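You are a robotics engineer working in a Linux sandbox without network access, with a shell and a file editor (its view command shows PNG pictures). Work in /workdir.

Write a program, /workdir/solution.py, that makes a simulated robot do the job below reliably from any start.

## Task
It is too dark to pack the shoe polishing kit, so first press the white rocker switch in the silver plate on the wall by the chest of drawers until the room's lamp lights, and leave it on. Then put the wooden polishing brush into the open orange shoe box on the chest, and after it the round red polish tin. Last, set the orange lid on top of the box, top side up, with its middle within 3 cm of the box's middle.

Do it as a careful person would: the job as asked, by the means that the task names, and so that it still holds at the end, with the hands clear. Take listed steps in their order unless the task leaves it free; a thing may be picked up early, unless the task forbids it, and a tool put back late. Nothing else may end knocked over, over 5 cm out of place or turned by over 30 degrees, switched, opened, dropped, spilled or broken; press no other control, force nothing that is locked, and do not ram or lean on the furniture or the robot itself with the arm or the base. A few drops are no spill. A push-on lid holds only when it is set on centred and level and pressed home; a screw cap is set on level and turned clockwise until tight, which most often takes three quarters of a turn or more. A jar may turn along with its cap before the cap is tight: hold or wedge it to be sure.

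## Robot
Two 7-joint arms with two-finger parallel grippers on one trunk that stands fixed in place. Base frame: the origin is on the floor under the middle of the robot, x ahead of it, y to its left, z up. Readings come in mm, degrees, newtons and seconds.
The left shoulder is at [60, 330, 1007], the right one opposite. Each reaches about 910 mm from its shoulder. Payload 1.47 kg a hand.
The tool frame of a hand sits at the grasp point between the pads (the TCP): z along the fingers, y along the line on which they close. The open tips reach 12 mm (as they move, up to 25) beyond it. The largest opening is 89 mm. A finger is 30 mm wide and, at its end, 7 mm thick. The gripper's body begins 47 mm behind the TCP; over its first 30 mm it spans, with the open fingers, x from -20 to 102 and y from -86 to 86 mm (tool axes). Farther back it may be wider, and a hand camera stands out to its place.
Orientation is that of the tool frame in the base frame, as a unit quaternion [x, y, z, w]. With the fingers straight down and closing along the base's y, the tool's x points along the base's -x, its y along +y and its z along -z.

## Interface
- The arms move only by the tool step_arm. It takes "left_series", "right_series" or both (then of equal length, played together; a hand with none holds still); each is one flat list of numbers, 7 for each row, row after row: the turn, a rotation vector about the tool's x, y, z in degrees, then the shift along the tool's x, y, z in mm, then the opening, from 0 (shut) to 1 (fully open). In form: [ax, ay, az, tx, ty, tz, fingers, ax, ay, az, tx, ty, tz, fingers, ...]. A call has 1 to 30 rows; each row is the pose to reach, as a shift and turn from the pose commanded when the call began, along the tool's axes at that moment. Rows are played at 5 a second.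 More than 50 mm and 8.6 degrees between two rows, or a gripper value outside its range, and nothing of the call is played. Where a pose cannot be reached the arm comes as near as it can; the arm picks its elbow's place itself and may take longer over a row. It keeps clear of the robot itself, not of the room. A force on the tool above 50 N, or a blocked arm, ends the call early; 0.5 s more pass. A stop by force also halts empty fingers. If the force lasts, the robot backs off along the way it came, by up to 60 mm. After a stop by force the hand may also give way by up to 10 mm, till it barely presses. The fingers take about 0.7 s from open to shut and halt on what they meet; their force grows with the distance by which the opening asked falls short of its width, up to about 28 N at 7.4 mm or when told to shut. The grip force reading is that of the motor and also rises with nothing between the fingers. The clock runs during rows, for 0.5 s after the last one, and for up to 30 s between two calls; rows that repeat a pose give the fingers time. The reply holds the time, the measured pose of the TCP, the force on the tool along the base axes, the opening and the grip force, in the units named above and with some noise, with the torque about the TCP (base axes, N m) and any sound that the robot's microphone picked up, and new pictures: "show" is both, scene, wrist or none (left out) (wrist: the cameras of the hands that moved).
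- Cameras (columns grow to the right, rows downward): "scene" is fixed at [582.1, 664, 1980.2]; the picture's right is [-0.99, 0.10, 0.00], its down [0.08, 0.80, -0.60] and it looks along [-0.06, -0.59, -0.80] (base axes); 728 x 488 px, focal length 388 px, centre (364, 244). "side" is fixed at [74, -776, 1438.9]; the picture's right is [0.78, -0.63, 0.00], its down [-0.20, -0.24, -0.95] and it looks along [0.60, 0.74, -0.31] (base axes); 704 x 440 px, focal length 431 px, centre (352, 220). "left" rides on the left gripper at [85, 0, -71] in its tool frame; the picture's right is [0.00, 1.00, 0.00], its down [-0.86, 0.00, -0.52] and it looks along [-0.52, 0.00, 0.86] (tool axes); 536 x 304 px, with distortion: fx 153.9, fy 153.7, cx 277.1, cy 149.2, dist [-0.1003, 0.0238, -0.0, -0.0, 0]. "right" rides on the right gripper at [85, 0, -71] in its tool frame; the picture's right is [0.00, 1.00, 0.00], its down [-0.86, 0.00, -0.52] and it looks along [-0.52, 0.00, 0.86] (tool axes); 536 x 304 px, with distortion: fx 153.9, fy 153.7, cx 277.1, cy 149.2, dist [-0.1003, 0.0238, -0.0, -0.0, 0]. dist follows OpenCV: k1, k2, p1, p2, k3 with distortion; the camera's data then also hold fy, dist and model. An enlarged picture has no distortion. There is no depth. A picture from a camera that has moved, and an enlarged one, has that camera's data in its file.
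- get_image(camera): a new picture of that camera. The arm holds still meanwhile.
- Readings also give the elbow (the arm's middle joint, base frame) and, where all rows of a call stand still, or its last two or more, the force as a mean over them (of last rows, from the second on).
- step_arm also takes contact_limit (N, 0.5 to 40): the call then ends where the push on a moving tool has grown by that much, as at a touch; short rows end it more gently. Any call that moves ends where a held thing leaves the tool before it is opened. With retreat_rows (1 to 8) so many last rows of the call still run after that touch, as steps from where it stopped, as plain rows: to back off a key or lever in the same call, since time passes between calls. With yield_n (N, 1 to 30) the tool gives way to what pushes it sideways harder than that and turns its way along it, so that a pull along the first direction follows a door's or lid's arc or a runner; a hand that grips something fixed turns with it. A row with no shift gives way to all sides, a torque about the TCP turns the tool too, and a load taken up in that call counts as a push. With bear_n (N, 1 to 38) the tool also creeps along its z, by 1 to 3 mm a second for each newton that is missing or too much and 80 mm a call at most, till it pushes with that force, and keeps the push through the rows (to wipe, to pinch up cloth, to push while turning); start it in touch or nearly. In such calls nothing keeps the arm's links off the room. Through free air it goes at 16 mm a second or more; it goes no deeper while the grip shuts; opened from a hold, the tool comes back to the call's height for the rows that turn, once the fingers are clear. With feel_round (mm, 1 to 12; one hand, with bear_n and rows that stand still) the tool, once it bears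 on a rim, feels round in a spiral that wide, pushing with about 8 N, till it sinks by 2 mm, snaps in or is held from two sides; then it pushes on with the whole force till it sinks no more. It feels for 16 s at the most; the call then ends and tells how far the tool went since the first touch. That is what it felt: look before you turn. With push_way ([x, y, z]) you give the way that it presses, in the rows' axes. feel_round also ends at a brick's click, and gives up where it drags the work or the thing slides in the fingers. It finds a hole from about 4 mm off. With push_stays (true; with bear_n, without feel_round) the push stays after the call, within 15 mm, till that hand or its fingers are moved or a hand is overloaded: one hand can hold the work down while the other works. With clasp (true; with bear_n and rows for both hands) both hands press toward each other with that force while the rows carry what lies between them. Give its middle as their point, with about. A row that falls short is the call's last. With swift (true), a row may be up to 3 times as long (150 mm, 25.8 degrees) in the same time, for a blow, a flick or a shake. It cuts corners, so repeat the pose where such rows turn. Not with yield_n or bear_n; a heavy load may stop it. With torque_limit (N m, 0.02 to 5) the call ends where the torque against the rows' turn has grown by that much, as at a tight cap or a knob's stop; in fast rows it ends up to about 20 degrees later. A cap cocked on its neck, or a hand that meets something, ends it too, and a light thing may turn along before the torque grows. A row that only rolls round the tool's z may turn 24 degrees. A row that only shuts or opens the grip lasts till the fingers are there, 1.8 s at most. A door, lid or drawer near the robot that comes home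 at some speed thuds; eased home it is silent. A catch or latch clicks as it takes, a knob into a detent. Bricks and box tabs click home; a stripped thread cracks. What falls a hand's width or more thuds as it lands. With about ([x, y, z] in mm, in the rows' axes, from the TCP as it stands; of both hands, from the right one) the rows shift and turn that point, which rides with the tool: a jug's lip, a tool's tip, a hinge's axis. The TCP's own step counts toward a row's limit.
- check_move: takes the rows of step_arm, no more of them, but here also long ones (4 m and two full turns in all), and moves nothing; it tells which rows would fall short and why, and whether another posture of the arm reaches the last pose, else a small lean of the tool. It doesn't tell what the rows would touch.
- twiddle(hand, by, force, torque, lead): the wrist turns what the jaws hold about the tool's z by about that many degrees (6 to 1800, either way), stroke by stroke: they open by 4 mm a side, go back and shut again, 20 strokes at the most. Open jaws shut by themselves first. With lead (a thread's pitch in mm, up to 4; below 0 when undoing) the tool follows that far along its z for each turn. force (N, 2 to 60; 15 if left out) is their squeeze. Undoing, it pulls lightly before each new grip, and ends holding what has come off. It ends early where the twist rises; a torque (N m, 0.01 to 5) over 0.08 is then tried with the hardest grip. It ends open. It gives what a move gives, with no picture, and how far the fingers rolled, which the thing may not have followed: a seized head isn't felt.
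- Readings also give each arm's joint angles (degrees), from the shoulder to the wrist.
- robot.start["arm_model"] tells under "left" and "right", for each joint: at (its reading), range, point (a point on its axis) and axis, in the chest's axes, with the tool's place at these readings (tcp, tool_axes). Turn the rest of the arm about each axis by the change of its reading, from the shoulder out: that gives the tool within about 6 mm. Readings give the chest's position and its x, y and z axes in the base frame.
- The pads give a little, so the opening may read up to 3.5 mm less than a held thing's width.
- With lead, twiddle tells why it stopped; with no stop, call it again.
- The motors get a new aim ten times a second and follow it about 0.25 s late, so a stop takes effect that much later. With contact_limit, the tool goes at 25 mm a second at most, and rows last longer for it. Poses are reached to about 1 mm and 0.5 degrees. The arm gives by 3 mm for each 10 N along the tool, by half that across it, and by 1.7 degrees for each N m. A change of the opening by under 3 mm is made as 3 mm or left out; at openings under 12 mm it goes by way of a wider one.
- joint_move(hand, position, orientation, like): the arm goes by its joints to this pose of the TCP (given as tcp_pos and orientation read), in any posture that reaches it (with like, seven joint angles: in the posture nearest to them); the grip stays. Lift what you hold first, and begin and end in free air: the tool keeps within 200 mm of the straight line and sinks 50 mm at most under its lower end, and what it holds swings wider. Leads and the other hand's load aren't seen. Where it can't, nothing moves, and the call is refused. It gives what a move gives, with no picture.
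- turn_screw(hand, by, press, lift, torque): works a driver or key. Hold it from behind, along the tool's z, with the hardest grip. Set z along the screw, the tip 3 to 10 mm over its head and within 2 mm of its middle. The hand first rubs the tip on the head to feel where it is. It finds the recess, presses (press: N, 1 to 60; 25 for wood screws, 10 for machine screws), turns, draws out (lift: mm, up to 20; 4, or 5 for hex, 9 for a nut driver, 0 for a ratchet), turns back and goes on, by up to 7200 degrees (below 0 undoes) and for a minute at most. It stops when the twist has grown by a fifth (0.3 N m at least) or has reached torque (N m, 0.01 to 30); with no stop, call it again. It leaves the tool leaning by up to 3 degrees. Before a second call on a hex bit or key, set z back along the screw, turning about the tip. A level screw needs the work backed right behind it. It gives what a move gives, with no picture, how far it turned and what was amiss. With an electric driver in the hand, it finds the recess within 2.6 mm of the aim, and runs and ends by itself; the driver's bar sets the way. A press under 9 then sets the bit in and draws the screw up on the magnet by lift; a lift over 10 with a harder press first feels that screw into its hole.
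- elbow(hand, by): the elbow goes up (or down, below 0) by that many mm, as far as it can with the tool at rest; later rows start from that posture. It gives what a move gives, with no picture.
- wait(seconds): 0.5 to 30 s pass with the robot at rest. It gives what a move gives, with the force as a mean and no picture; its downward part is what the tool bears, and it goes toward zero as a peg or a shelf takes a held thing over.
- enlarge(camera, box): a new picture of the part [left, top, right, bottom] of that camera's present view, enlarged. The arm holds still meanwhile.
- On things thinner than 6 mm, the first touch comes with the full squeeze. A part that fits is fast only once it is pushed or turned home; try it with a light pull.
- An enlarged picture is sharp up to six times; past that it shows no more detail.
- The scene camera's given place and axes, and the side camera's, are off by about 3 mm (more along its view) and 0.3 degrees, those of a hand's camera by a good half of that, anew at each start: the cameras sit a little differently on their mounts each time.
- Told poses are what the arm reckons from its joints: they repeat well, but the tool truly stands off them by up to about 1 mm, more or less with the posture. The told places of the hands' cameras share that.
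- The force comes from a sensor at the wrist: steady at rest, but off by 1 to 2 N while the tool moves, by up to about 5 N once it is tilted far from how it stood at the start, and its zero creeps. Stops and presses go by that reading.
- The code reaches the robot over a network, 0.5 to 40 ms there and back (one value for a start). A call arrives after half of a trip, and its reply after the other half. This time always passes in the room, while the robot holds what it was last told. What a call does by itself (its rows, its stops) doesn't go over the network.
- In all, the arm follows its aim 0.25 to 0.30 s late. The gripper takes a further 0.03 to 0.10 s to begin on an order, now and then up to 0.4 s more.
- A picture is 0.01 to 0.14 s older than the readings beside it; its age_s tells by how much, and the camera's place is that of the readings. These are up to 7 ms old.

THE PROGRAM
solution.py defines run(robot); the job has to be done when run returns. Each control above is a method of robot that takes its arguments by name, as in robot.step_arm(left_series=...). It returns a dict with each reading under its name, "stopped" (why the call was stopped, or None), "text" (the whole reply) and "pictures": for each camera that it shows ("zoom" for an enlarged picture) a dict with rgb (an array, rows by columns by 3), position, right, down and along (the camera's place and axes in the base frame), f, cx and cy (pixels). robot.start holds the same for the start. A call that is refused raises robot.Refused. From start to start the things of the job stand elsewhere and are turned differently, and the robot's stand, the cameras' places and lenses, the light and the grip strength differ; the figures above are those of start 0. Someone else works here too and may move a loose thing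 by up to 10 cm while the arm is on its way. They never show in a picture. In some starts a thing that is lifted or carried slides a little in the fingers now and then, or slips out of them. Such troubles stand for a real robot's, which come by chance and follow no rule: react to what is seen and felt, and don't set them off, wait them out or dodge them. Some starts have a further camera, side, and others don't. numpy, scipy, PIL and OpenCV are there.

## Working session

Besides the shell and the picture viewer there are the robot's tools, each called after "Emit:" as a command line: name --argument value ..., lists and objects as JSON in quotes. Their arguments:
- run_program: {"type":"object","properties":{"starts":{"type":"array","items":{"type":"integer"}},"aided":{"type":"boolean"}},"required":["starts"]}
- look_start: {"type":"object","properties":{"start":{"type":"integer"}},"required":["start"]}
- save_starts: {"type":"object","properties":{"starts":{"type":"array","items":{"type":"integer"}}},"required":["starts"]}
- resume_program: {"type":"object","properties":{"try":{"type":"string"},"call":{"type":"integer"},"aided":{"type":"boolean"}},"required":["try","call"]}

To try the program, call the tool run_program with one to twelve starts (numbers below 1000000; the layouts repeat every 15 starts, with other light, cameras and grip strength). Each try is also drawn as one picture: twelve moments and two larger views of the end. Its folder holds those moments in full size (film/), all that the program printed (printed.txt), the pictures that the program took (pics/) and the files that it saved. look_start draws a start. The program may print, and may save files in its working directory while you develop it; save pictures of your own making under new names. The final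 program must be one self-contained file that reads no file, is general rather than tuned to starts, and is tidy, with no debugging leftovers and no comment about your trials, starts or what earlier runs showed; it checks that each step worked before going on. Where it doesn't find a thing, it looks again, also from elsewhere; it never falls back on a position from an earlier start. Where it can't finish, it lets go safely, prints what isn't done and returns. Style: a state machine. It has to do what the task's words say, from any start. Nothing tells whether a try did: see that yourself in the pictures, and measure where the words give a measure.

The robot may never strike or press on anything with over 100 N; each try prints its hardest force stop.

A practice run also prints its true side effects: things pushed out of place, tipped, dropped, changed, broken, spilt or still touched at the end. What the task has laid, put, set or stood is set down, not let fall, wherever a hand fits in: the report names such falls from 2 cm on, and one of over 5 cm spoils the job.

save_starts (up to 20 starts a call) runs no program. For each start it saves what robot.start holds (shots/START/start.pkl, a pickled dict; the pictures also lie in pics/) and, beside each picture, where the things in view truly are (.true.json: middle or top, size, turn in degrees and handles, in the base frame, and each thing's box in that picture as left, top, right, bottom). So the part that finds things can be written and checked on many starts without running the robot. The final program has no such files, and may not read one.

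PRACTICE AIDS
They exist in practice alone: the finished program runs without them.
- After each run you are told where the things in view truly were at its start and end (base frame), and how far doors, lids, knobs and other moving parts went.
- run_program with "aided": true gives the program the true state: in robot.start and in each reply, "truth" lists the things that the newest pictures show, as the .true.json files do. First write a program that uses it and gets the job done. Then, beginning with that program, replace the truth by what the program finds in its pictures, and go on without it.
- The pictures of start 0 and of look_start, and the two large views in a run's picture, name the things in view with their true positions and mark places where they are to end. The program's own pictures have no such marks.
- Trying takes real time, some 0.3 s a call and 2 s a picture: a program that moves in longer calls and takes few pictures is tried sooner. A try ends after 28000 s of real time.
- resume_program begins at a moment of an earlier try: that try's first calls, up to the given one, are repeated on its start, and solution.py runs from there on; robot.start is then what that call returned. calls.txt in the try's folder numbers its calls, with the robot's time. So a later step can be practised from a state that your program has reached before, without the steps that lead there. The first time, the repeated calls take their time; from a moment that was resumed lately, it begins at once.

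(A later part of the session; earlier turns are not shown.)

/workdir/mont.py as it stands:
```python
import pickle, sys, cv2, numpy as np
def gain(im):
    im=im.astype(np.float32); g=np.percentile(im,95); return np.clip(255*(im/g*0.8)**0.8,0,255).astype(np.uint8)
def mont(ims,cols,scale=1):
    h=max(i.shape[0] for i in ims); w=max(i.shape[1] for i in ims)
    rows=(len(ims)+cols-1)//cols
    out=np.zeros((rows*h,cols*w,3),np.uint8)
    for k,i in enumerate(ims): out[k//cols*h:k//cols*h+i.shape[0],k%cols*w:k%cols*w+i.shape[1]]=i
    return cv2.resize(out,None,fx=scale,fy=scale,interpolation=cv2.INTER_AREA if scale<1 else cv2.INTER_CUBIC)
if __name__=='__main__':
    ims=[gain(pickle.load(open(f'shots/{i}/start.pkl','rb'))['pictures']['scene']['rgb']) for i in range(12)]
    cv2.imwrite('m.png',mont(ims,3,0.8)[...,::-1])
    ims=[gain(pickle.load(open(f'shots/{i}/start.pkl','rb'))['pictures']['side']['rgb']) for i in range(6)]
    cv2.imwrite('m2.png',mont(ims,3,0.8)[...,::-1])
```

View /workdir/m.png

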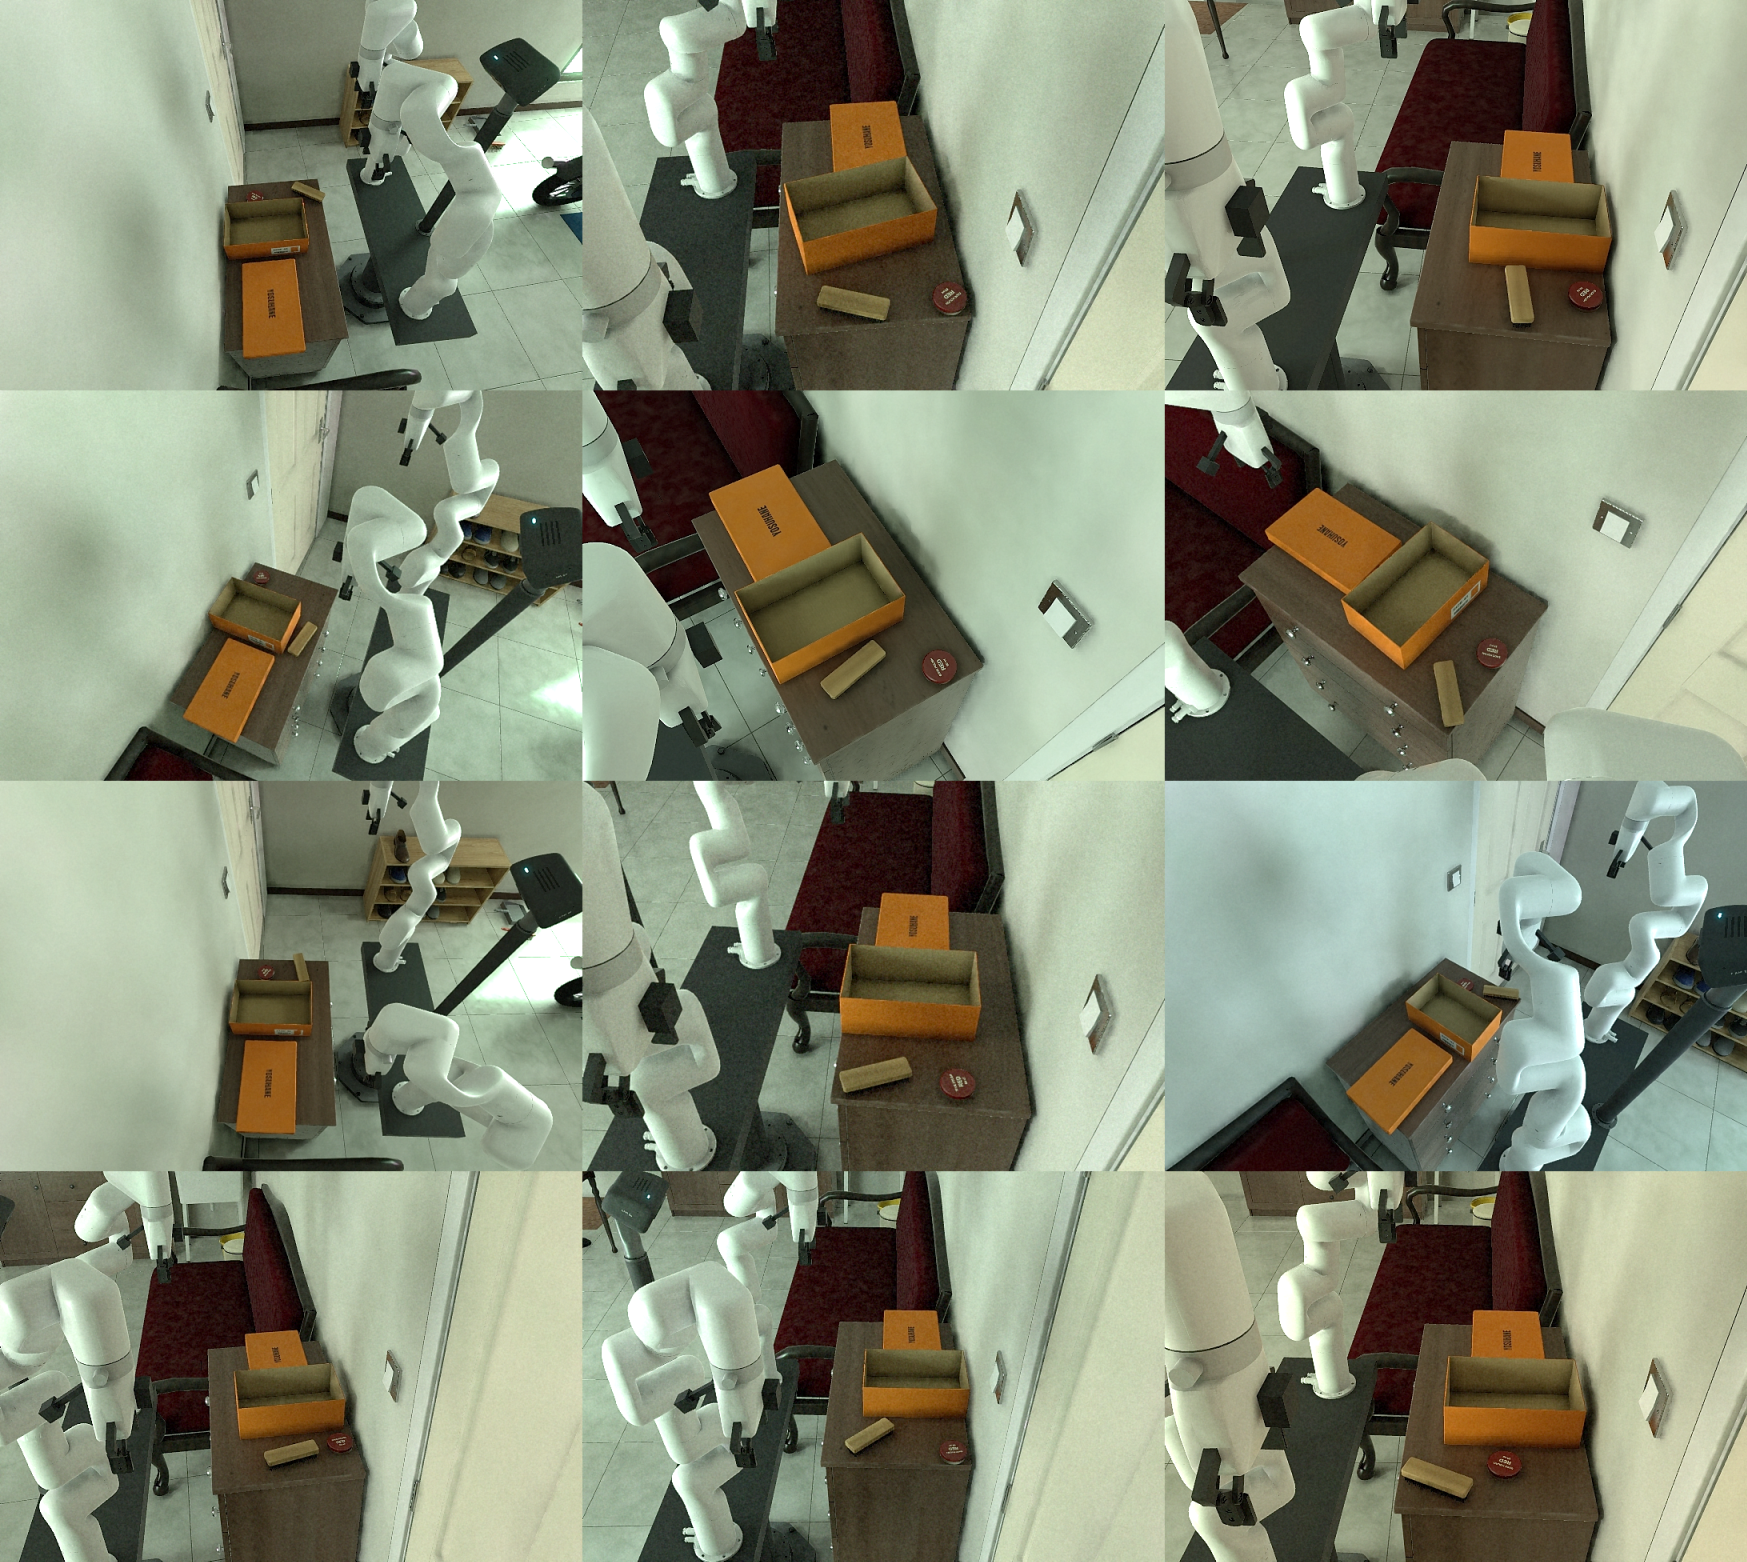

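View /workdir/m2.png

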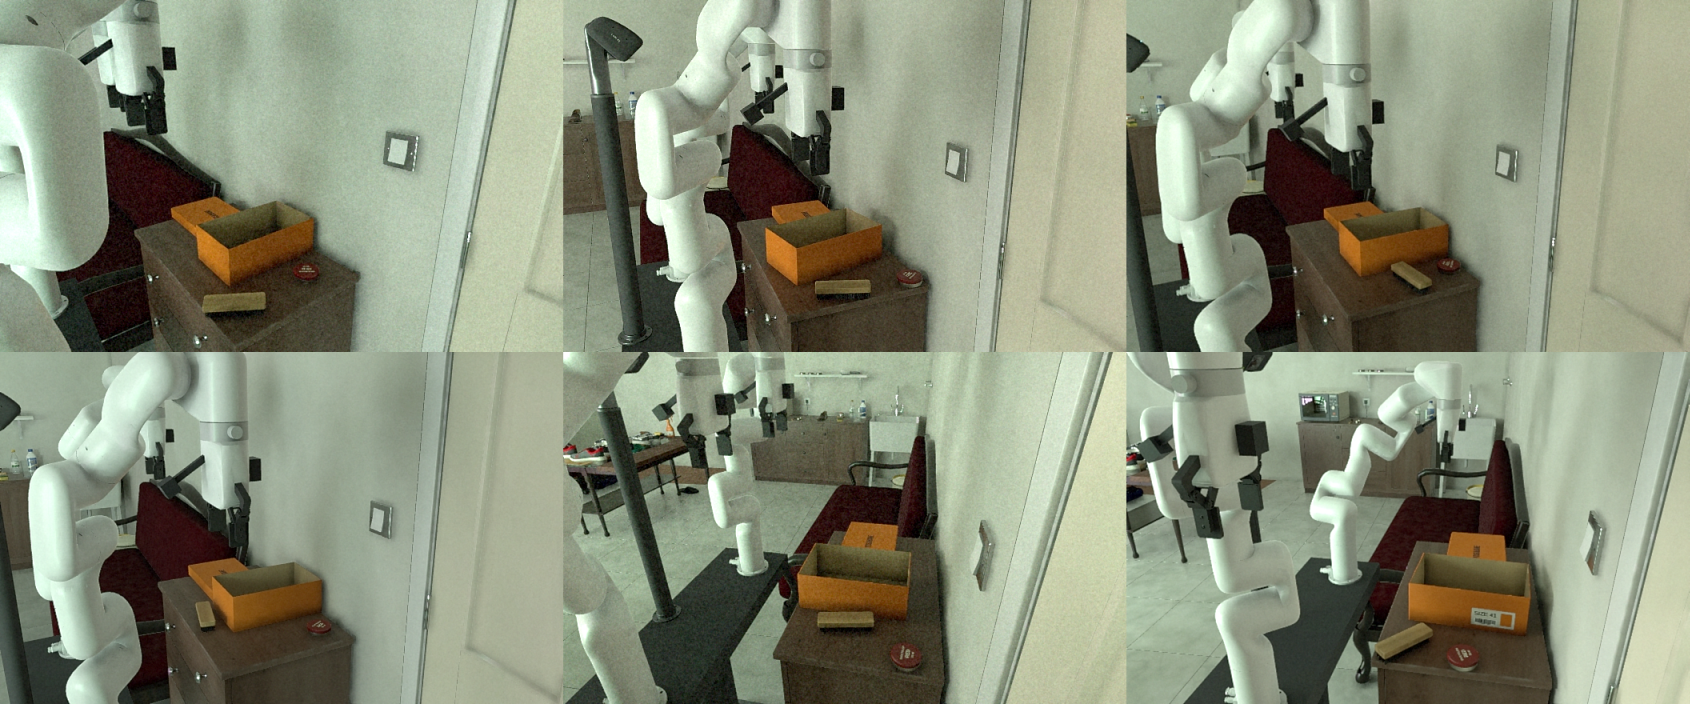

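```bash
cd /workdir; mkdir -p dev; cat > dev/base.py <<'E'
import pickle, time
import numpy as np, cv2
from scipy.spatial.transform import Rotation as Rot
def unit(v):
    v=np.asarray(v,float); return v/np.linalg.norm(v)
def frame(z,y):
    z=unit(z); y=np.asarray(y,float); y=unit(y-z*(y@z)); return np.column_stack([np.cross(y,z),y,z])
class Bot:
    def __init__(s,robot):
        s.r=robot; s.last=robot.start; s.grip={'left':1.,'right':1.}; s.n=0
    def pose(s,h):
        return np.array(s.last[h+'_tcp_pos'],float), Rot.from_quat(s.last[h+'_orientation']).as_matrix()
    def call(s,name,**k):
        r=getattr(s.r,name)(**k)
        if 'left_tcp_pos' in r: s.last=r
        return r
    def move(s,h,p=None,R=None,g=None,step=40,turn=7,hold=0,**k):
        p0,R0=s.pose(h)
        p=p0 if p is None else np.array(p,float); R=R0 if R is None else R
        if g is not None: s.grip[h]=g
        rv=Rot.from_matrix(R0.T@R).as_rotvec(degrees=True); t=R0.T@(p-p0)
        n=max(1,int(np.ceil(max(np.linalg.norm(t)/step,np.linalg.norm(rv)/turn))))
        if n+hold>30:
            f=25/n
            s.move(h,p0+(p-p0)*f,R0@Rot.from_rotvec(rv*f,degrees=True).as_matrix(),step=step,turn=turn,**k)
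            return s.move(h,p,R,step=step,turn=turn,hold=hold,**k)
        rows=[]
        for i in list(range(1,n+1))+[n]*hold: rows+=list(rv*i/n)+list(t*i/n)+[s.grip[h]]
        r=s.call('step_arm',**{h+'_series':[float(x) for x in rows]},**k)
        p1,R1=s.pose(h)
        print(h,'->',p.round(1),'err',(p1-p).round(1),np.degrees(Rot.from_matrix(R1.T@R).magnitude()).round(1),'F',r[h+'_force'],'w',r[h+'_grip_width'],'q',r[h+'_joint angles'],'t',r['time_s'],r['stopped'] or '')
        return r
    def save(s,name,r):
        pickle.dump(r,open(name+'.pkl','wb'))
    def zoom_at(s,cam,pt,half,name=None):
        c=s.call('get_image',camera=cam)['pictures'][cam]
        d=np.array(pt)-c['position']; z=d@c['along']
        x,y=d@c['right']/z,d@c['down']/z
        if 'dist' in c:
            r2=x*x+y*y; f=1+c['dist'][0]*r2+c['dist'][1]*r2*r2; x*=f;y*=f
        u,v=c['cx']+c['f']*x,c['cy']+c['f']*y; hh=half*c['f']/z
        H,W=c['rgb'].shape[:2]
        r=s.call('enlarge',camera=cam,box=[int(max(0,u-hh)),int(max(0,v-hh)),int(min(W,u+hh)),int(min(H,v+hh))])
        if name: s.save(name,r)
        return r
def truth(r):
    return {t['name']:t for t in r['truth']} if isinstance(r['truth'],list) else r['truth']
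E
cat > dev/e1.py <<'E'
def run(robot):
    b=Bot(robot)
    print(robot.start['truth'])
    T=truth(robot.start)
    sw=np.array(T['light switch rocker']['centre'])
    r=b.zoom_at('scene',sw,80,'sw_scene'); print(r['text']); print({k:v for k,v in r['pictures']['zoom'].items() if k!='rgb'}, r['pictures']['zoom']['rgb'].shape, list(r))
    R=frame([1,0,0],[0,1,0])
    b.move('right',sw+[-200,0,0],R)
    r=b.zoom_at('right',sw,80,'sw_right'); print(r['text']); print({k:v for k,v in r['pictures']['zoom'].items() if k!='rgb'}, r['pictures']['zoom']['rgb'].shape)
    b.move('right',sw+[-50,0,-20],R,g=0)
    b.zoom_at('scene',sw+[-100,0,0],150)
    r=b.move('right',sw+[-15,0,-20],R,step=3,contact_limit=8,show='both'); print(r['text'])
    r=b.move('right',sw+[-200,0,0],R,g=1,show='both'); print(r['text'])
    b.zoom_at('right',sw,80,'sw_right2')
    b.zoom_at('scene',sw+[-280,0,0],150,'grip1')
    b.zoom_at('side',sw+[-280,0,0],150,'grip2')
    for n in ['box lid','shoe box','black polishing brush','sealed shoe polish tin']:
        b.zoom_at('scene',T[n]['centre'],T[n]['size'][0]*0.8,n.split()[-1])
E
cat dev/base.py dev/e1.py > solution.py
```

```text
(no output)
```

Emit:
run_program --starts '[4]' --aided true

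```text
start 4: the program ran to its end; ended at 10 s after 24 calls; force stops 0; side effects: none; picture: runs/002_start4/film.png
truly, at the start (base frame, mm): light switch rocker middle [786.0, -280.0, 1243.0], turned to -7.0 degrees (shut -7.0, open 7.0); black polishing brush middle [531.0, -73.0, 878.0], turned 12.0 degrees; shoe box middle [536.0, 80.0, 918.0], turned -180.0 degrees; sealed shoe polish tin middle [697.0, -156.0, 871.0], turned 85.0 degrees; box lid middle [536.0, 370.0, 878.0], turned 90.0 degrees
truly, at the end (base frame, mm): light switch rocker middle [786.0, -280.0, 1243.0], turned to 7.0 degrees (shut -7.0, open 7.0); black polishing brush middle [531.0, -73.0, 878.0], turned 12.0 degrees; shoe box middle [536.0, 80.0, 918.0], turned -180.0 degrees; sealed shoe polish tin middle [697.0, -156.0, 871.0], turned 85.0 degrees; box lid middle [536.0, 370.0, 878.0], turned 90.0 degrees
truly, parts that move: light switch rocker turns from -7 (shut) to 7 (open) degrees: -7 at the start, -7 to 7 on the way, 7 at the end
80.9, 1157.8]), 'right': array([-5.5e-03,  1.0e+00,  6.0e-04]), 'down': array([-0.5197, -0.0034,  0.8543]), 'along': array([0.8543, 0.0044, 0.5198]), 'f': 504.3, 'cx': 269.9, 'cy': 283.5, 'age_s': 0.034} (306, 536, 3)
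right -> [ 736. -280. 1223.] err [-0.5  0.2 -0.6] 0.0 F [0.2, 0.7, 0.0] w 0.0 q [53.7, 8.4, -52.2, 96.5, -170.7, 11.5, -2.5] t 4.8 
right -> [ 771. -280. 1223.] err [-10.9  -0.1  -0.4] 0.0 F [-2.3, 1.1, 0.1] w 0.0 q [44.1, 14.0, -44.1, 89.8, -174.8, 9.8, 4.5] t 7.5 stopped in row 11 (right hand): the force on the tool changed by as much as was asked; the commanded pose now lies on the row's line, as far along as the tool got
time_s: 7.5
left_tcp_pos: [294.3, 126.1, 1347.7]
left_orientation: [-0.001, 1.0, 0.0, 0.0]
left_force: [0.1, 0.1, -0.1]
left_ft_torque: [0.0, 0.02, 0.01]
left_grip_width: 89.0
left_finger_force: 0.2
left_joint angles: [30.1, -2.3, 10.1, 48.5, 0.6, 133.8, -139.4]
left_elbow: [90.1, 302.1, 1302.0]
right_tcp_pos: [760.1, -280.1, 1222.6]
right_orientation: [0.0, 0.707, 0.0, 0.707]
right_force: [-2.3, 1.1, 0.1]
right_ft_torque: [0.03, -0.04, -0.03]
right_grip_width: 0.0
right_finger_force: 22.0
right_joint angles: [44.1, 14.0, -44.1, 89.8, -174.8, 9.8, 4.5]
right_elbow: [163.2, -282.2, 1282.0]
right joints allow a turn about the tool's z of: [200.0, -180.0]
chest position: [-0.1, -0.1, 1006.8]
chest axes: [[1.0, 0.0, 0.0001], [0.0, 1.0, 0.0], [-0.0001, 0.0, 1.0]]
heard: click
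stopped in row 11 (right hand): the force on the tool changed by as much as was asked; the commanded pose now lies on the row's line, as far along as the tool got
right -> [ 586. -280. 1243.] err [1.4 0.9 0.1] 0.5 F [0.4, 0.7, -0.1] w 89.0 q [40.7, -29.5, -30.7, 128.1, -138.5, 20.4, -54.6] t 9.9 
time_s: 9.9
left_tcp_pos: [294.3, 126.1, 1347.8]
left_orientation: [-0.001, 1.0, 0.0, 0.0]
left_force: [-0.1, -0.1, 0.0]
left_ft_torque: [0.02, -0.01, 0.0]
left_grip_width: 89.0
left_finger_force: 0.0
left_joint angles: [30.1, -2.3, 10.1, 48.5, 0.5, 133.8, -139.4]
left_elbow: [90.1, 302.1, 1302.0]
right_tcp_pos: [587.4, -279.1, 1243.1]
right_orientation: [0.003, 0.707, -0.003, 0.707]
right_force: [0.4, 0.7, -0.1]
right_ft_torque: [0.04, -0.01, -0.09]
right_grip_width: 89.0
right_finger_force: 0.1
right_joint angles: [40.7, -29.5, -30.7, 128.1, -138.5, 20.4, -54.6]
right_elbow: [-2.1, -419.0, 1284.0]
right joints allow a turn about the tool's z of: [310.0, -180.0]
chest position: [-0.1, -0.1, 1006.8]
chest axes: [[1.0, 0.0, 0.0], [0.0, 1.0, 0.0], [0.0, 0.0, 1.0]]
```

```bash
cd /workdir/runs/002_start4; ls . pics film; head -c 3500 printed.txt; cat calls.txt | cut -c1-150
```

```text
.:
box.pkl
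brush.pkl
calls.txt
film
film.png
grip1.pkl
grip2.pkl
lid.pkl
pics
printed.txt
solution.py
sw_right.pkl
sw_right2.pkl
sw_scene.pkl
tin.pkl

film:
00_0s.png
01_0s.png
02_5s.png
03_8s.png
04_10s.png
05_10s.png
06_10s.png
07_10s.png
08_10s.png
09_10s.png
10_10s.png
11_10s.png

pics:
000_left.json
000_left.png
000_right.json
000_right.png
000_scene.json
000_scene.png
000_side.json
000_side.png
001_scene.json
001_scene.png
002_zoom.json
002_zoom.png
004_right.json
004_right.png
005_zoom.json
005_zoom.png
007_scene.json
007_scene.png
008_zoom.json
008_zoom.png
009_right.json
009_right.png
009_scene.json
009_scene.png
010_right.json
010_right.png
010_scene.json
010_scene.png
011_right.json
011_right.png
012_zoom.json
012_zoom.png
013_scene.json
013_scene.png
014_zoom.json
014_zoom.png
015_side.json
015_side.png
016_zoom.json
016_zoom.png
017_scene.json
017_scene.png
018_zoom.json
018_zoom.png
019_scene.json
019_scene.png
020_zoom.json
020_zoom.png
021_scene.json
021_scene.png
022_zoom.json
022_zoom.png
023_scene.json
023_scene.png
024_zoom.json
024_zoom.png
[{'name': 'light switch rocker', 'centre': [786.0, -280.0, 1243.0], 'handles': [[782.0, -280.0, 1223.0]], 'moves': 'turns', 'axis': [0.0, -1.0, 0.0], 'pivot': [787.0, -280.0, 1243.0], 'now': -7.0, 'shut_open': [-7.0, 7.0]}, {'name': 'black polishing brush', 'centre': [531.0, -73.0, 878.0], 'size': [150.0, 46.0, 37.0], 'yaw': 12.0, 'tilt': 0, 'foot_top_z': [860.0, 897.0]}, {'name': 'shoe box', 'centre': [536.0, 80.0, 918.0], 'size': [311.0, 191.0, 116.0], 'yaw': -180.0, 'tilt': 0, 'foot_top_z': [860.0, 976.0]}, {'name': 'sealed shoe polish tin', 'centre': [697.0, -156.0, 871.0], 'size': [74.0, 74.0, 22.0], 'yaw': 85.0, 'tilt': 0, 'foot_top_z': [860.0, 882.0]}, {'name': 'box lid', 'centre': [536.0, 370.0, 878.0], 'size': [319.0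, 199.0, 36.0], 'yaw': 90.0, 'tilt': 0, 'foot_top_z': [860.0, 896.0]}]
3.70 times; it has an f, cx and cy of its own
{'position': array([ 360.8, -451.3, 1970.1]), 'right': array([ 0.8653, -0.5012,  0.    ]), 'down': array([-0.4365, -0.7536, -0.4914]), 'along': array([ 0.2463,  0.4253, -0.8709]), 'f': 2478.4, 'cx': -497.4, 'cy': 114.6, 'age_s': 0.026} (488, 728, 3) ['stopped', 'text', '3.70 times; it has an f, cx and cy of its own', 'truth', 'pictures']
right -> [ 586. -280. 1243.] err [ 0.5 -0.6  0.6] 0.3 F [0.1, 0.4, 0.0] w 89.0 q [41.4, -29.9, -31.7, 128.0, -140.6, 19.8, -53.3] t 3.3 
3.28 times; it has an f, cx and cy of its own
{'position': array([ 515.6, -280.9, 1157.8]), 'right': array([-5.5e-03,  1.0e+00,  6.0e-04]), 'down': array([-0.5197, -0.0034,  0.8543]), 'along': array([0.8543, 0.0044, 0.5198]), 'f': 504.3, 'cx': 269.9, 'cy': 283.5, 'age_s': 0.034} (306, 536, 3)
right -> [ 736. -280. 1223.] err [-0.5  0.2 -0.6] 0.0 F [0.2, 0.7, 0.0] w 0.0 q [53.7, 8.4, -52.2, 96.5, -170.7, 11.5, -2.5] t 4.8 
right -> [ 771. -280. 1223.] err [-10.9  -0.1  -0.4] 0.0 F [-2.3, 1.1, 0.1] w 0.0 q [44.1, 14.0, -44.1, 89.8, -174.8, 9.8, 4.5] t 7.5 stopped in row 11 (right hand): the force on the tool changed by as much as was asked; the commanded pose now lies on the row's line, as far along as the tool got
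time_s: 7.5
left_tcp_pos: [294.3, 126.1, 1347.7]
left_orientation: [-0.001, 1.0, 0.0, 0.0]
left_force: [0.1, 0.1, -0.1]
left_ft_torque: [0.0, 0.02, 0.01]
left_grip_width: 89.0
left_finger_force: 0.2
left_joint angles: [30.1, -2.3, 10.1, 48.5, 0.6, 133.8, -139.4]
left_elbow: [90.1, 302.1, 1302.0]
right_tcp_pos: [760.1, -280.1, 1222.6]
right_orientation: [0.0, 0.707, 0.0, 0.707]
right_force: [-2.3, 1.1, 0.1]
right_ft_torque: [0.03, -0.04, -0.03]
right_grip_width: 0.0
right_finger_force: 22.0
right_joint angles: [44.1, 14.0, -44.1, 89.8, -174.8, 9.8, 4.5]
right_elbow: [163.2, -282.2, 1282.0]
right joints allow a turn about the tool's z of: [200.0, -180.0]
chest position: [-0.1, -0.1, 1006.8]
chest axes: [[1.0, 0.0, 0.0001], [0.0, 1.0, 0.0], [-0.0001, 0.0, 1.0]]
heard: click
stopped in row 11 (right hand): the force on the tool changed by as much as was asked; the commanded pose now lies on the row's line, as far along as the tool got
right -> [ 586. -280. 1243.] err [1.4 0.9 0.1] 0.5 F [0.4, 0.7, -0.1] w 89.0 q [40.7, -29.5, -30.7, 128.1, -138.5, 20.4, -54.6] t 9.9 
time_s: 9.9
left_tcp_pos: [294.3, 126.1, 1347.8]
left_orientation: [-0.001, 1.0, 0.0, 0.0]
left_force: [-0.1, -0.1, 0.0]
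left_ft_torque: [0.02, -0.01, 0.0]
left_grip_width: 89.0
left_finger_force: 0.0
left_joint angles: [30.1, -2.3, 10.1, 48.5, 0.5, 133.8, -139.4]
left_elbow: [90.1, 302.1, 1302.0]
right_tcp_pos: [587.4, -279.1, 1243.1]
right_orientation: [0.003, 0.71 0.0 s get_image
2 0.0 s enlarge
3 3.3 s step_arm
4 3.3 s get_image
5 3.3 s enlarge
6 4.8 s step_arm
7 4.8 s get_image
8 4.8 s enlarge
9 7.5 s step_arm
10 9.9 s step_arm
11 9.9 s get_image
12 9.9 s enlarge
13 9.9 s get_image
14 10.0 s enlarge
15 10.0 s get_image
16 10.0 s enlarge
17 10.0 s get_image
18 10.0 s enlarge
19 10.0 s get_image
20 10.0 s enlarge
21 10.1 s get_image
22 10.1 s enlarge
23 10.1 s get_image
24 10.1 s enlarge
```

View /workdir/runs/002_start4/film.png

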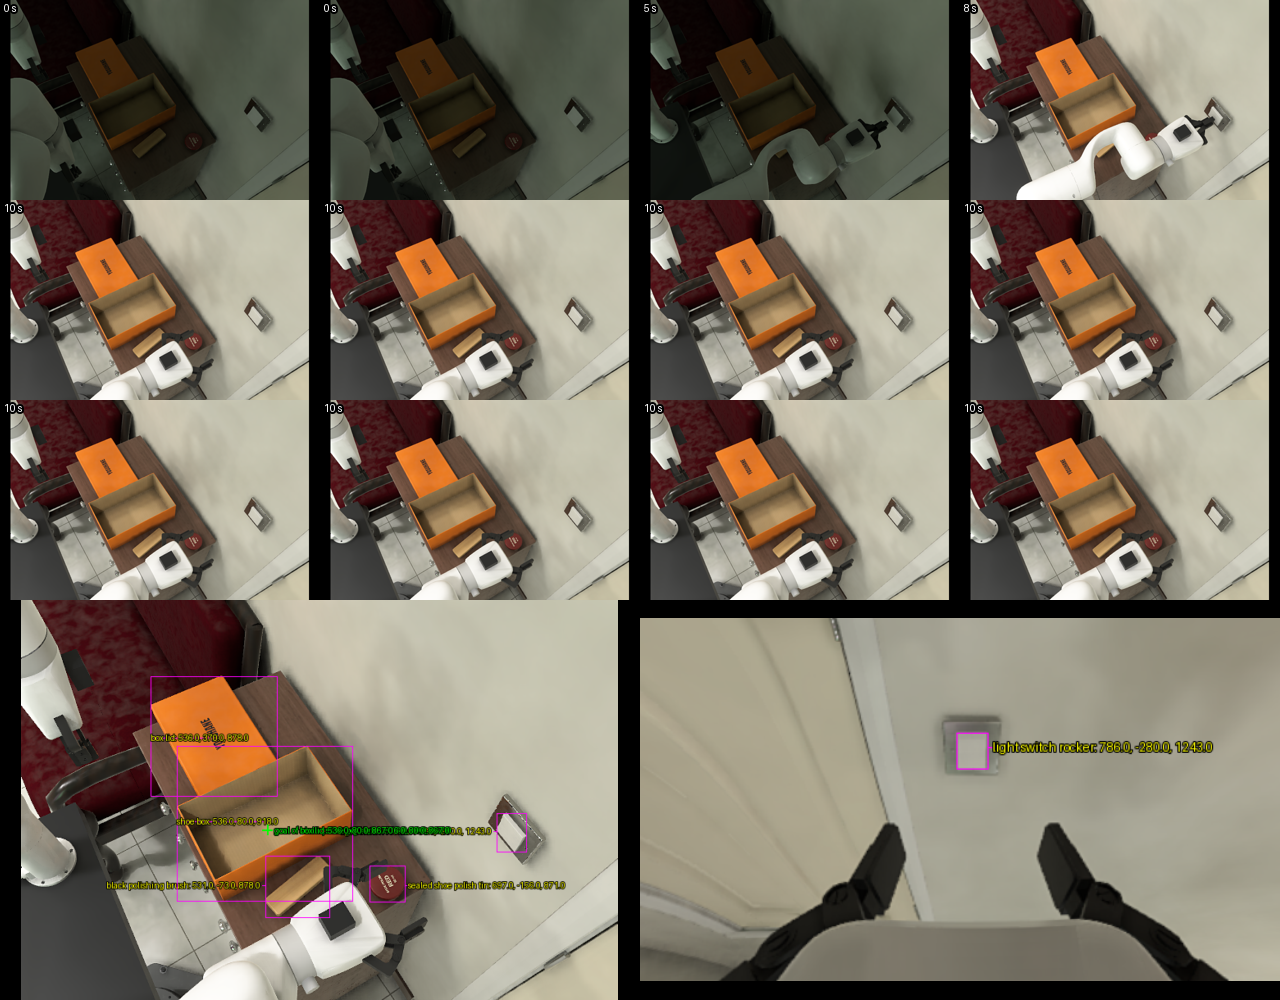

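```bash
cd /workdir; cat > mm.py <<'E'
import sys,cv2,numpy as np
from mont import mont,gain
out,cols,scale=sys.argv[1],int(sys.argv[2]),float(sys.argv[3])
ims=[]
for f in sys.argv[4:]:
    im=cv2.imread(f)
    if np.percentile(im,90)<110: im=gain(im)
    im=im.copy(); cv2.putText(im,'/'.join(f.split('/')[-3::2]),(4,14),0,0.45,(255,0,255),1)
    ims.append(im)
cv2.imwrite(out,mont(ims,cols,scale))
E
python3 mm.py m.png 3 0.85 runs/002_start4/pics/*zoom.png
```

```text
(no output)
```

View /workdir/m.png

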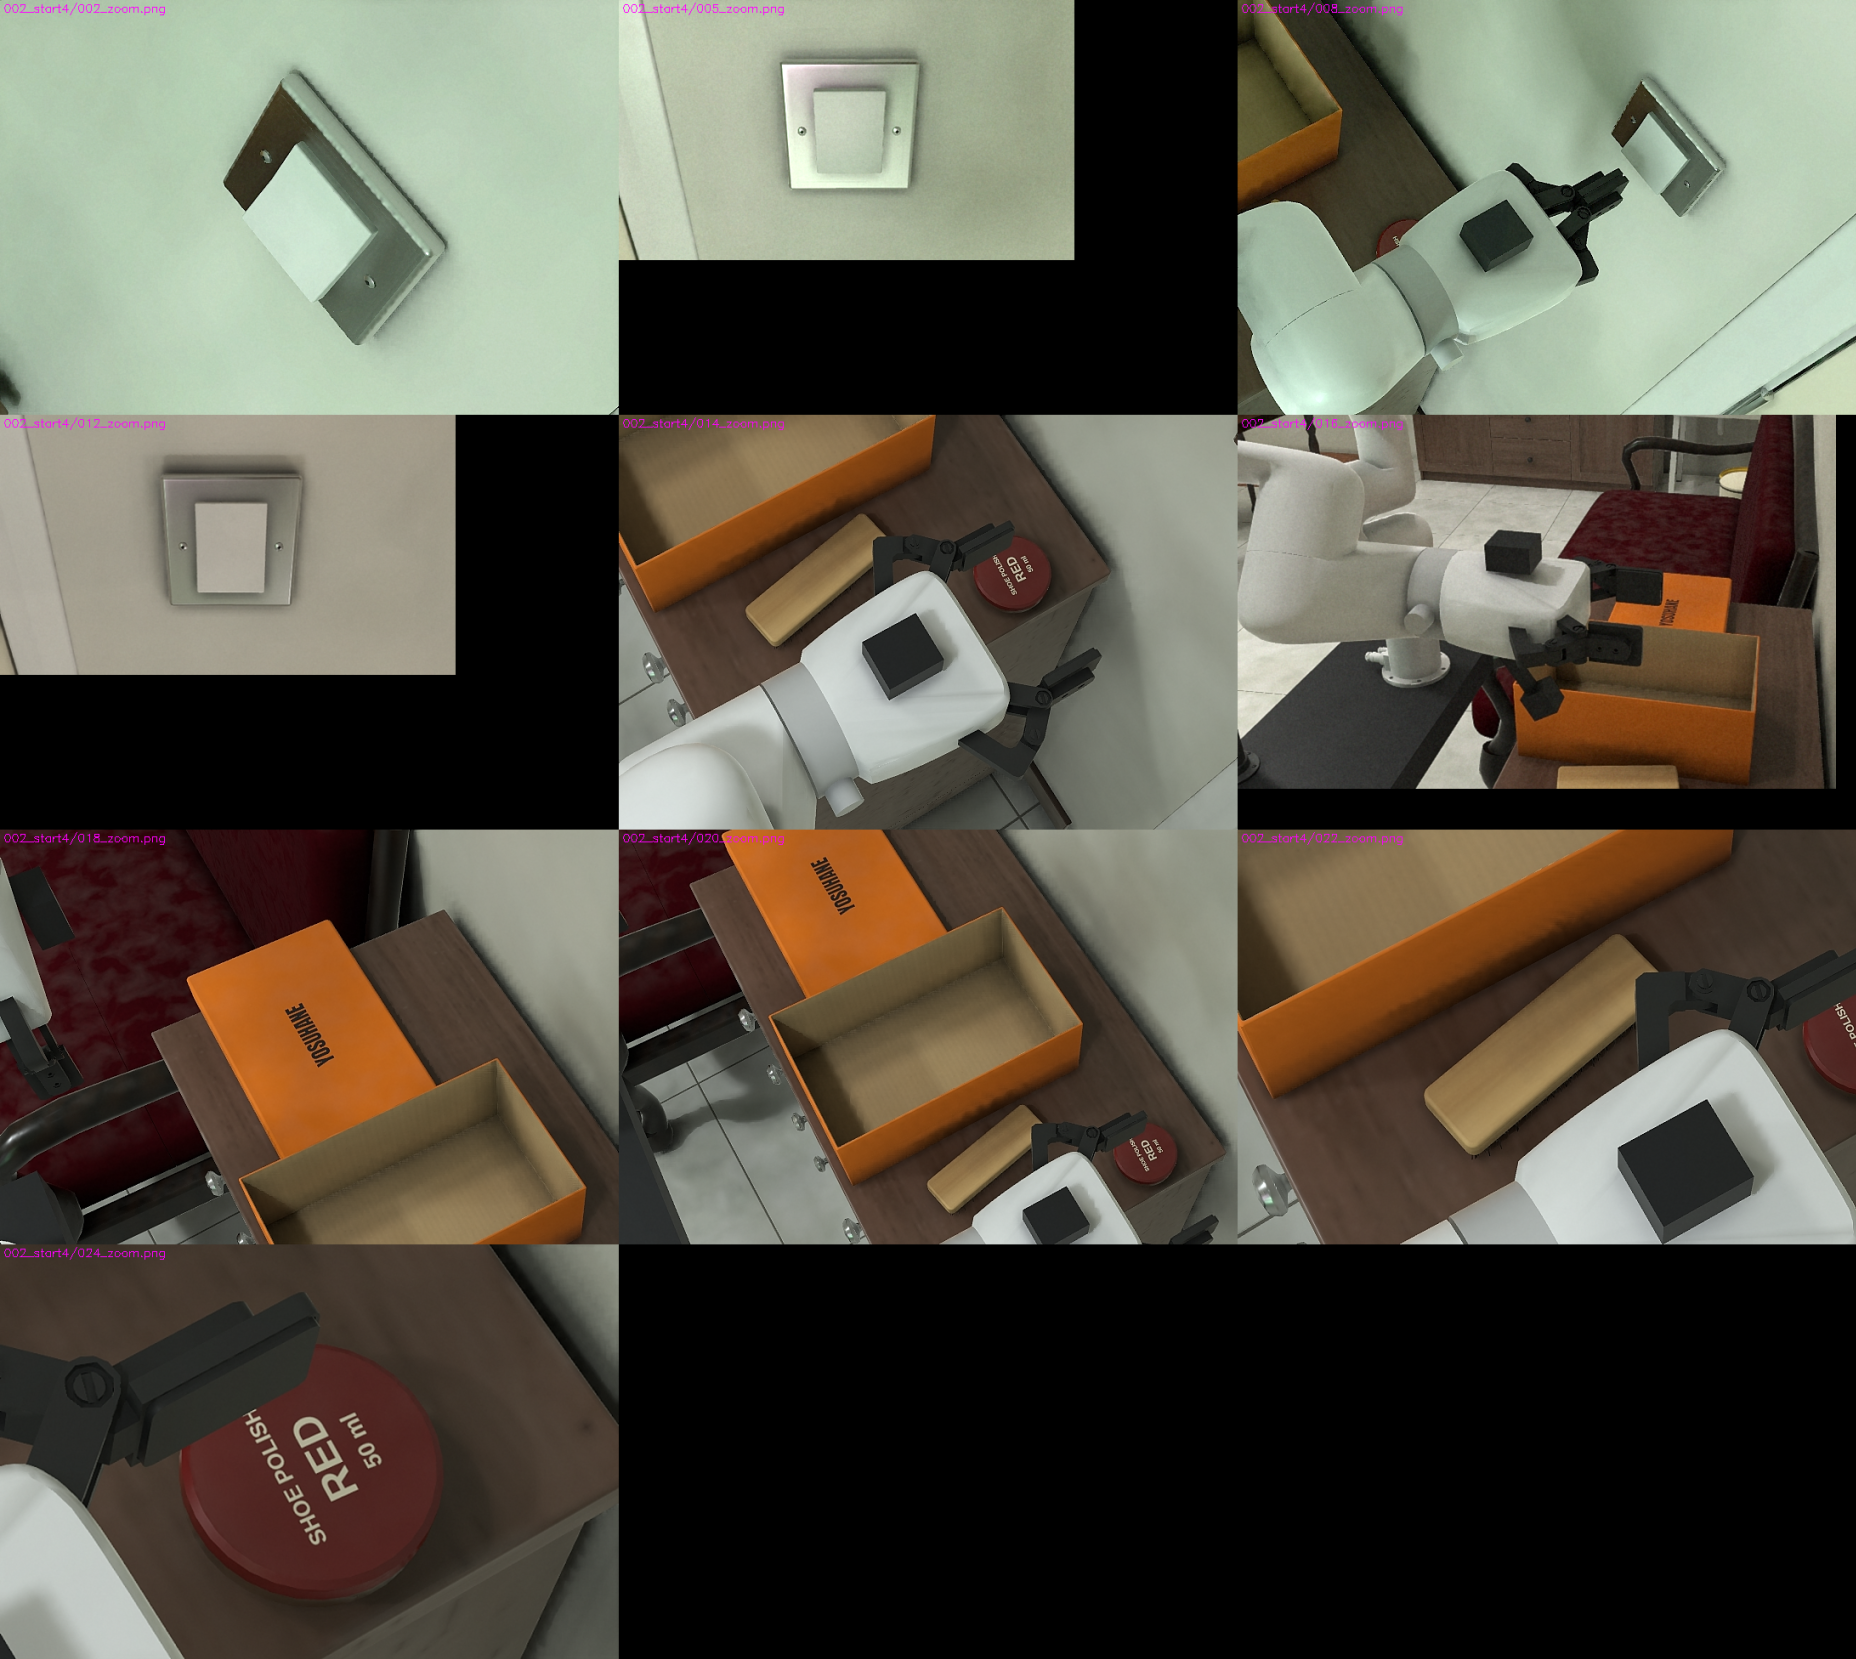

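```bash
cd /workdir; cat > util.py <<'E'
import json,cv2,numpy as np,pickle
def load(p):
    c=json.load(open(p+'.json')); c={k:(np.array(v) if isinstance(v,list) else v) for k,v in c.items()}
    c['rgb']=cv2.imread(p+'.png')[...,::-1].copy(); return c
def ray(c,u,v):
    x,y=(u-c['cx'])/c['f'],(v-c['cy'])/c.get('fy',c['f'])
    if 'dist' in c:
        xd,yd=x,y
        for _ in range(30):
            r2=x*x+y*y; f=1+c['dist'][0]*r2+c['dist'][1]*r2*r2; x,y=xd/f,yd/f
    return c['along']+x*c['right']+y*c['down']
def hit(c,u,v,ax,val):
    d=ray(c,u,v); return c['position']+d*(val-c['position'][ax])/d[ax]
E
python3 -c "
from util import *
c=load('runs/002_start4/pics/018_zoom')
for u,v,z in [(152,1030,860),(445,910,860),(188,979,896),(330,920,896)]: print(hit(c,u/.85,(v-829.6)/.85,2,z))
c=load('runs/002_start4/pics/020_zoom')
for u,v,z in [(1226,1155,860),(769,1017,976),(1003,908,976),(1081,1023,976),(835,1147,976)]: print(hit(c,(u-618.8)/.85,(v-829.6)/.85,2,z))
c=load('runs/002_start4/pics/012_zoom')
for u,v,z in [(163,478,790),(302,478,790),(171,604,790),(291,604,790),(195,504,783),(267,504,783),(198,592,785),(264,592,785)]: print(hit(c,u/.85,(v-414.8)/.85,0,z))
"
```

```text
[371.13255607 494.09219509 860.        ]
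[784.12706276 485.73585915 860.        ]
[437.9815554  515.69921877 896.        ]
[633.32909377 514.91332341 896.        ]
[ 779.26332181 -207.2294144   860.        ]
[379.62551567 167.21432412 976.        ]
[687.2678376  164.99339794 976.        ]
[685.82148256 -19.19659205 976.        ]
[378.7211125  -15.59704646 976.        ]
[ 790.         -319.38424921 1200.65547494]
[ 790.         -237.24528654 1200.45820856]
[ 790.         -320.07564469 1281.87153279]
[ 790.         -237.60605927 1281.46840165]
[ 783.         -300.43375231 1213.97705869]
[ 783.         -257.73733053 1213.85511907]
[ 785.         -300.76395823 1270.83122683]
[ 785.         -256.91388098 1270.62876944]
```

```bash
cd /workdir; cat >> dev/base.py <<'E'
def light(b,robot):
    T=truth(robot.start)
    sw=np.array(T['light switch rocker']['centre'])
    R=frame([1,0,0],[0,1,0])
    b.move('right',sw+[-200,0,0],R,g=0)
    b.move('right',sw+[-45,0,-20],R)
    b.move('right',sw+[-15,0,-20],R,step=3,contact_limit=8)
    b.move('right',sw+[-200,0,0],R,g=1)
    b.move('right',[300,-400,1300],frame([0,0,-1],[0,1,0]))
    return T
CAM=np.array([85,0,-71.]); CAMR=np.array([[0,1,0],[-.856,0,-.517],[-.517,0,.856]]).T
def campose(pos,target,right):
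    z=unit(np.array(target,float)-pos); r=np.array(right,float); r=unit(r-z*(r@z))
    R=np.column_stack([r,np.cross(z,r),z])@CAMR.T
    R=Rot.from_matrix(R).as_matrix()
    return np.array(pos)-R@CAM,R
E
cat > dev/e2.py <<'E'
def run(robot):
    b=Bot(robot)
    T=light(b,robot)
    # gripper shape: right hand seen by the left camera
    p,R=campose([400,250,1250],[400,-150,1200],[-1,0,0])
    print(p,R)
    r=b.call('joint_move',hand='left',position=list(p),orientation=list(Rot.from_matrix(R).as_quat())); print(r['text'])
    b.move('right',[400,-150,1150],frame([0,0,-1],[0,1,0]))
    b.zoom_at('left',[400,-150,1230],130)
    b.move('right',[400,-150,1150],frame([0,0,-1],[-1,0,0]))
    b.zoom_at('left',[400,-150,1230],130)
    b.move('right',[400,-150,1150],frame([0,0,-1],[-1,0,0]),g=.65,hold=4)
    b.zoom_at('left',[400,-150,1230],130)
    b.move('right',[400,-150,1150],frame([0,0,-1],[-1,0,0]),g=0,hold=4)
    b.zoom_at('left',[400,-150,1230],130)
    b.move('right',[300,-400,1300],frame([0,0,-1],[0,1,0]),g=1)
    for pos in [[300,650,1300],[300,800,1150],[450,650,1300]]:
        p,R=campose(pos,[560,650,850],[0,1,0])
        r=b.call('joint_move',hand='left',position=list(p),orientation=list(Rot.from_matrix(R).as_quat())); print(r['text'])
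        b.zoom_at('left',[560,600,850],250)
    rows=[0,0,0,0,0,100,1, 0,0,170,0,0,100,1, 0,0,170,0,0,1000,1]
    r=robot.check_move(left_series=rows); print({k:v for k,v in r.items() if k!='truth'})
    rows=[0,0,0,0,0,100,1]
    r=robot.check_move(left_series=rows); print({k:v for k,v in r.items() if k!='truth'})
E
cat dev/base.py dev/e2.py > solution.py
```

```text
(no output)
```

Emit:
run_program --starts '[13]' --aided true

```text
start 13: the program crashed; ended at 13 s after 6 calls; force stops 0; side effects: none; picture: runs/003_start13/film.png
truly, at the start (base frame, mm): light switch rocker middle [686.0, -280.0, 1243.0], turned to -7.0 degrees (shut -7.0, open 7.0); black polishing brush middle [301.0, 9.0, 878.0], turned 74.0 degrees; shoe box middle [544.0, 80.0, 918.0], turned -180.0 degrees; sealed shoe polish tin middle [597.0, -161.0, 871.0], turned 81.0 degrees; box lid middle [545.0, 370.0, 878.0], turned 90.0 degrees
truly, at the end (base frame, mm): light switch rocker middle [686.0, -280.0, 1243.0], turned to 7.0 degrees (shut -7.0, open 7.0); black polishing brush middle [301.0, 9.0, 878.0], turned 74.0 degrees; shoe box middle [544.0, 80.0, 918.0], turned -180.0 degrees; sealed shoe polish tin middle [597.0, -161.0, 871.0], turned 81.0 degrees; box lid middle [545.0, 370.0, 878.0], turned 90.0 degrees
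truly, parts that move: light switch rocker turns from -7 (shut) to 7 (open) degrees: -7 at the start, -7 to 7 on the way, 7 at the end
right -> [ 486. -280. 1243.] err [-0.1  0.2  0.1] 0.3 F [-3.6, -0.7, 5.6] w 0.0 q [22.7, -37.3, 5.0, 154.1, 49.9, -36.3, 139.8] t 3.7 
right -> [ 641. -280. 1223.] err [ 0.3  0.8 -0.2] 0.2 F [-3.6, -0.4, 5.6] w 0.0 q [30.5, -5.4, -17.7, 133.8, 19.6, -40.6, 163.3] t 5.0 
right -> [ 671. -280. 1223.] err [-11.1   0.3  -1. ] 0.2 F [-4.2, -0.8, 5.5] w 0.0 q [29.8, -1.9, -18.7, 130.4, 17.0, -39.9, 166.3] t 7.3 stopped in row 9 (right hand): the force on the tool changed by as much as was asked; the commanded pose now lies on the row's line, as far along as the tool got
right -> [ 486. -280. 1243.] err [-0.3  0.2  1.1] 0.2 F [-3.4, -0.7, 5.5] w 88.8 q [25.1, -37.3, 3.2, 154.0, 50.2, -37.1, 138.5] t 9.0 
right -> [ 300. -400. 1300.] err [ 0.1 -1.6  0.2] 0.3 F [-0.4, -0.3, -0.2] w 88.8 q [-46.7, -25.6, 15.5, 80.8, 8.2, 123.8, 151.8] t 12.6 
[ 400.          150.56073574 1201.2369738 ] [[-5.55111512e-17 -1.00000000e+00 -1.11022302e-16]
 [ 4.06828844e-01  5.55111512e-17 -9.13504402e-01]
 [ 9.13504402e-01 -1.11022302e-16  4.06828844e-01]]
Traceback (most recent call last):
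  File "solution.py", line 70, in run
    r=b.call('joint_move',hand='left',position=list(p),orientation=list(Rot.from_matrix(R).as_quat())); print(r['text'])
  File "solution.py", line 14, in call
    r=getattr(s.r,name)(**k)
Refused: it found no way there; nothing moved
```

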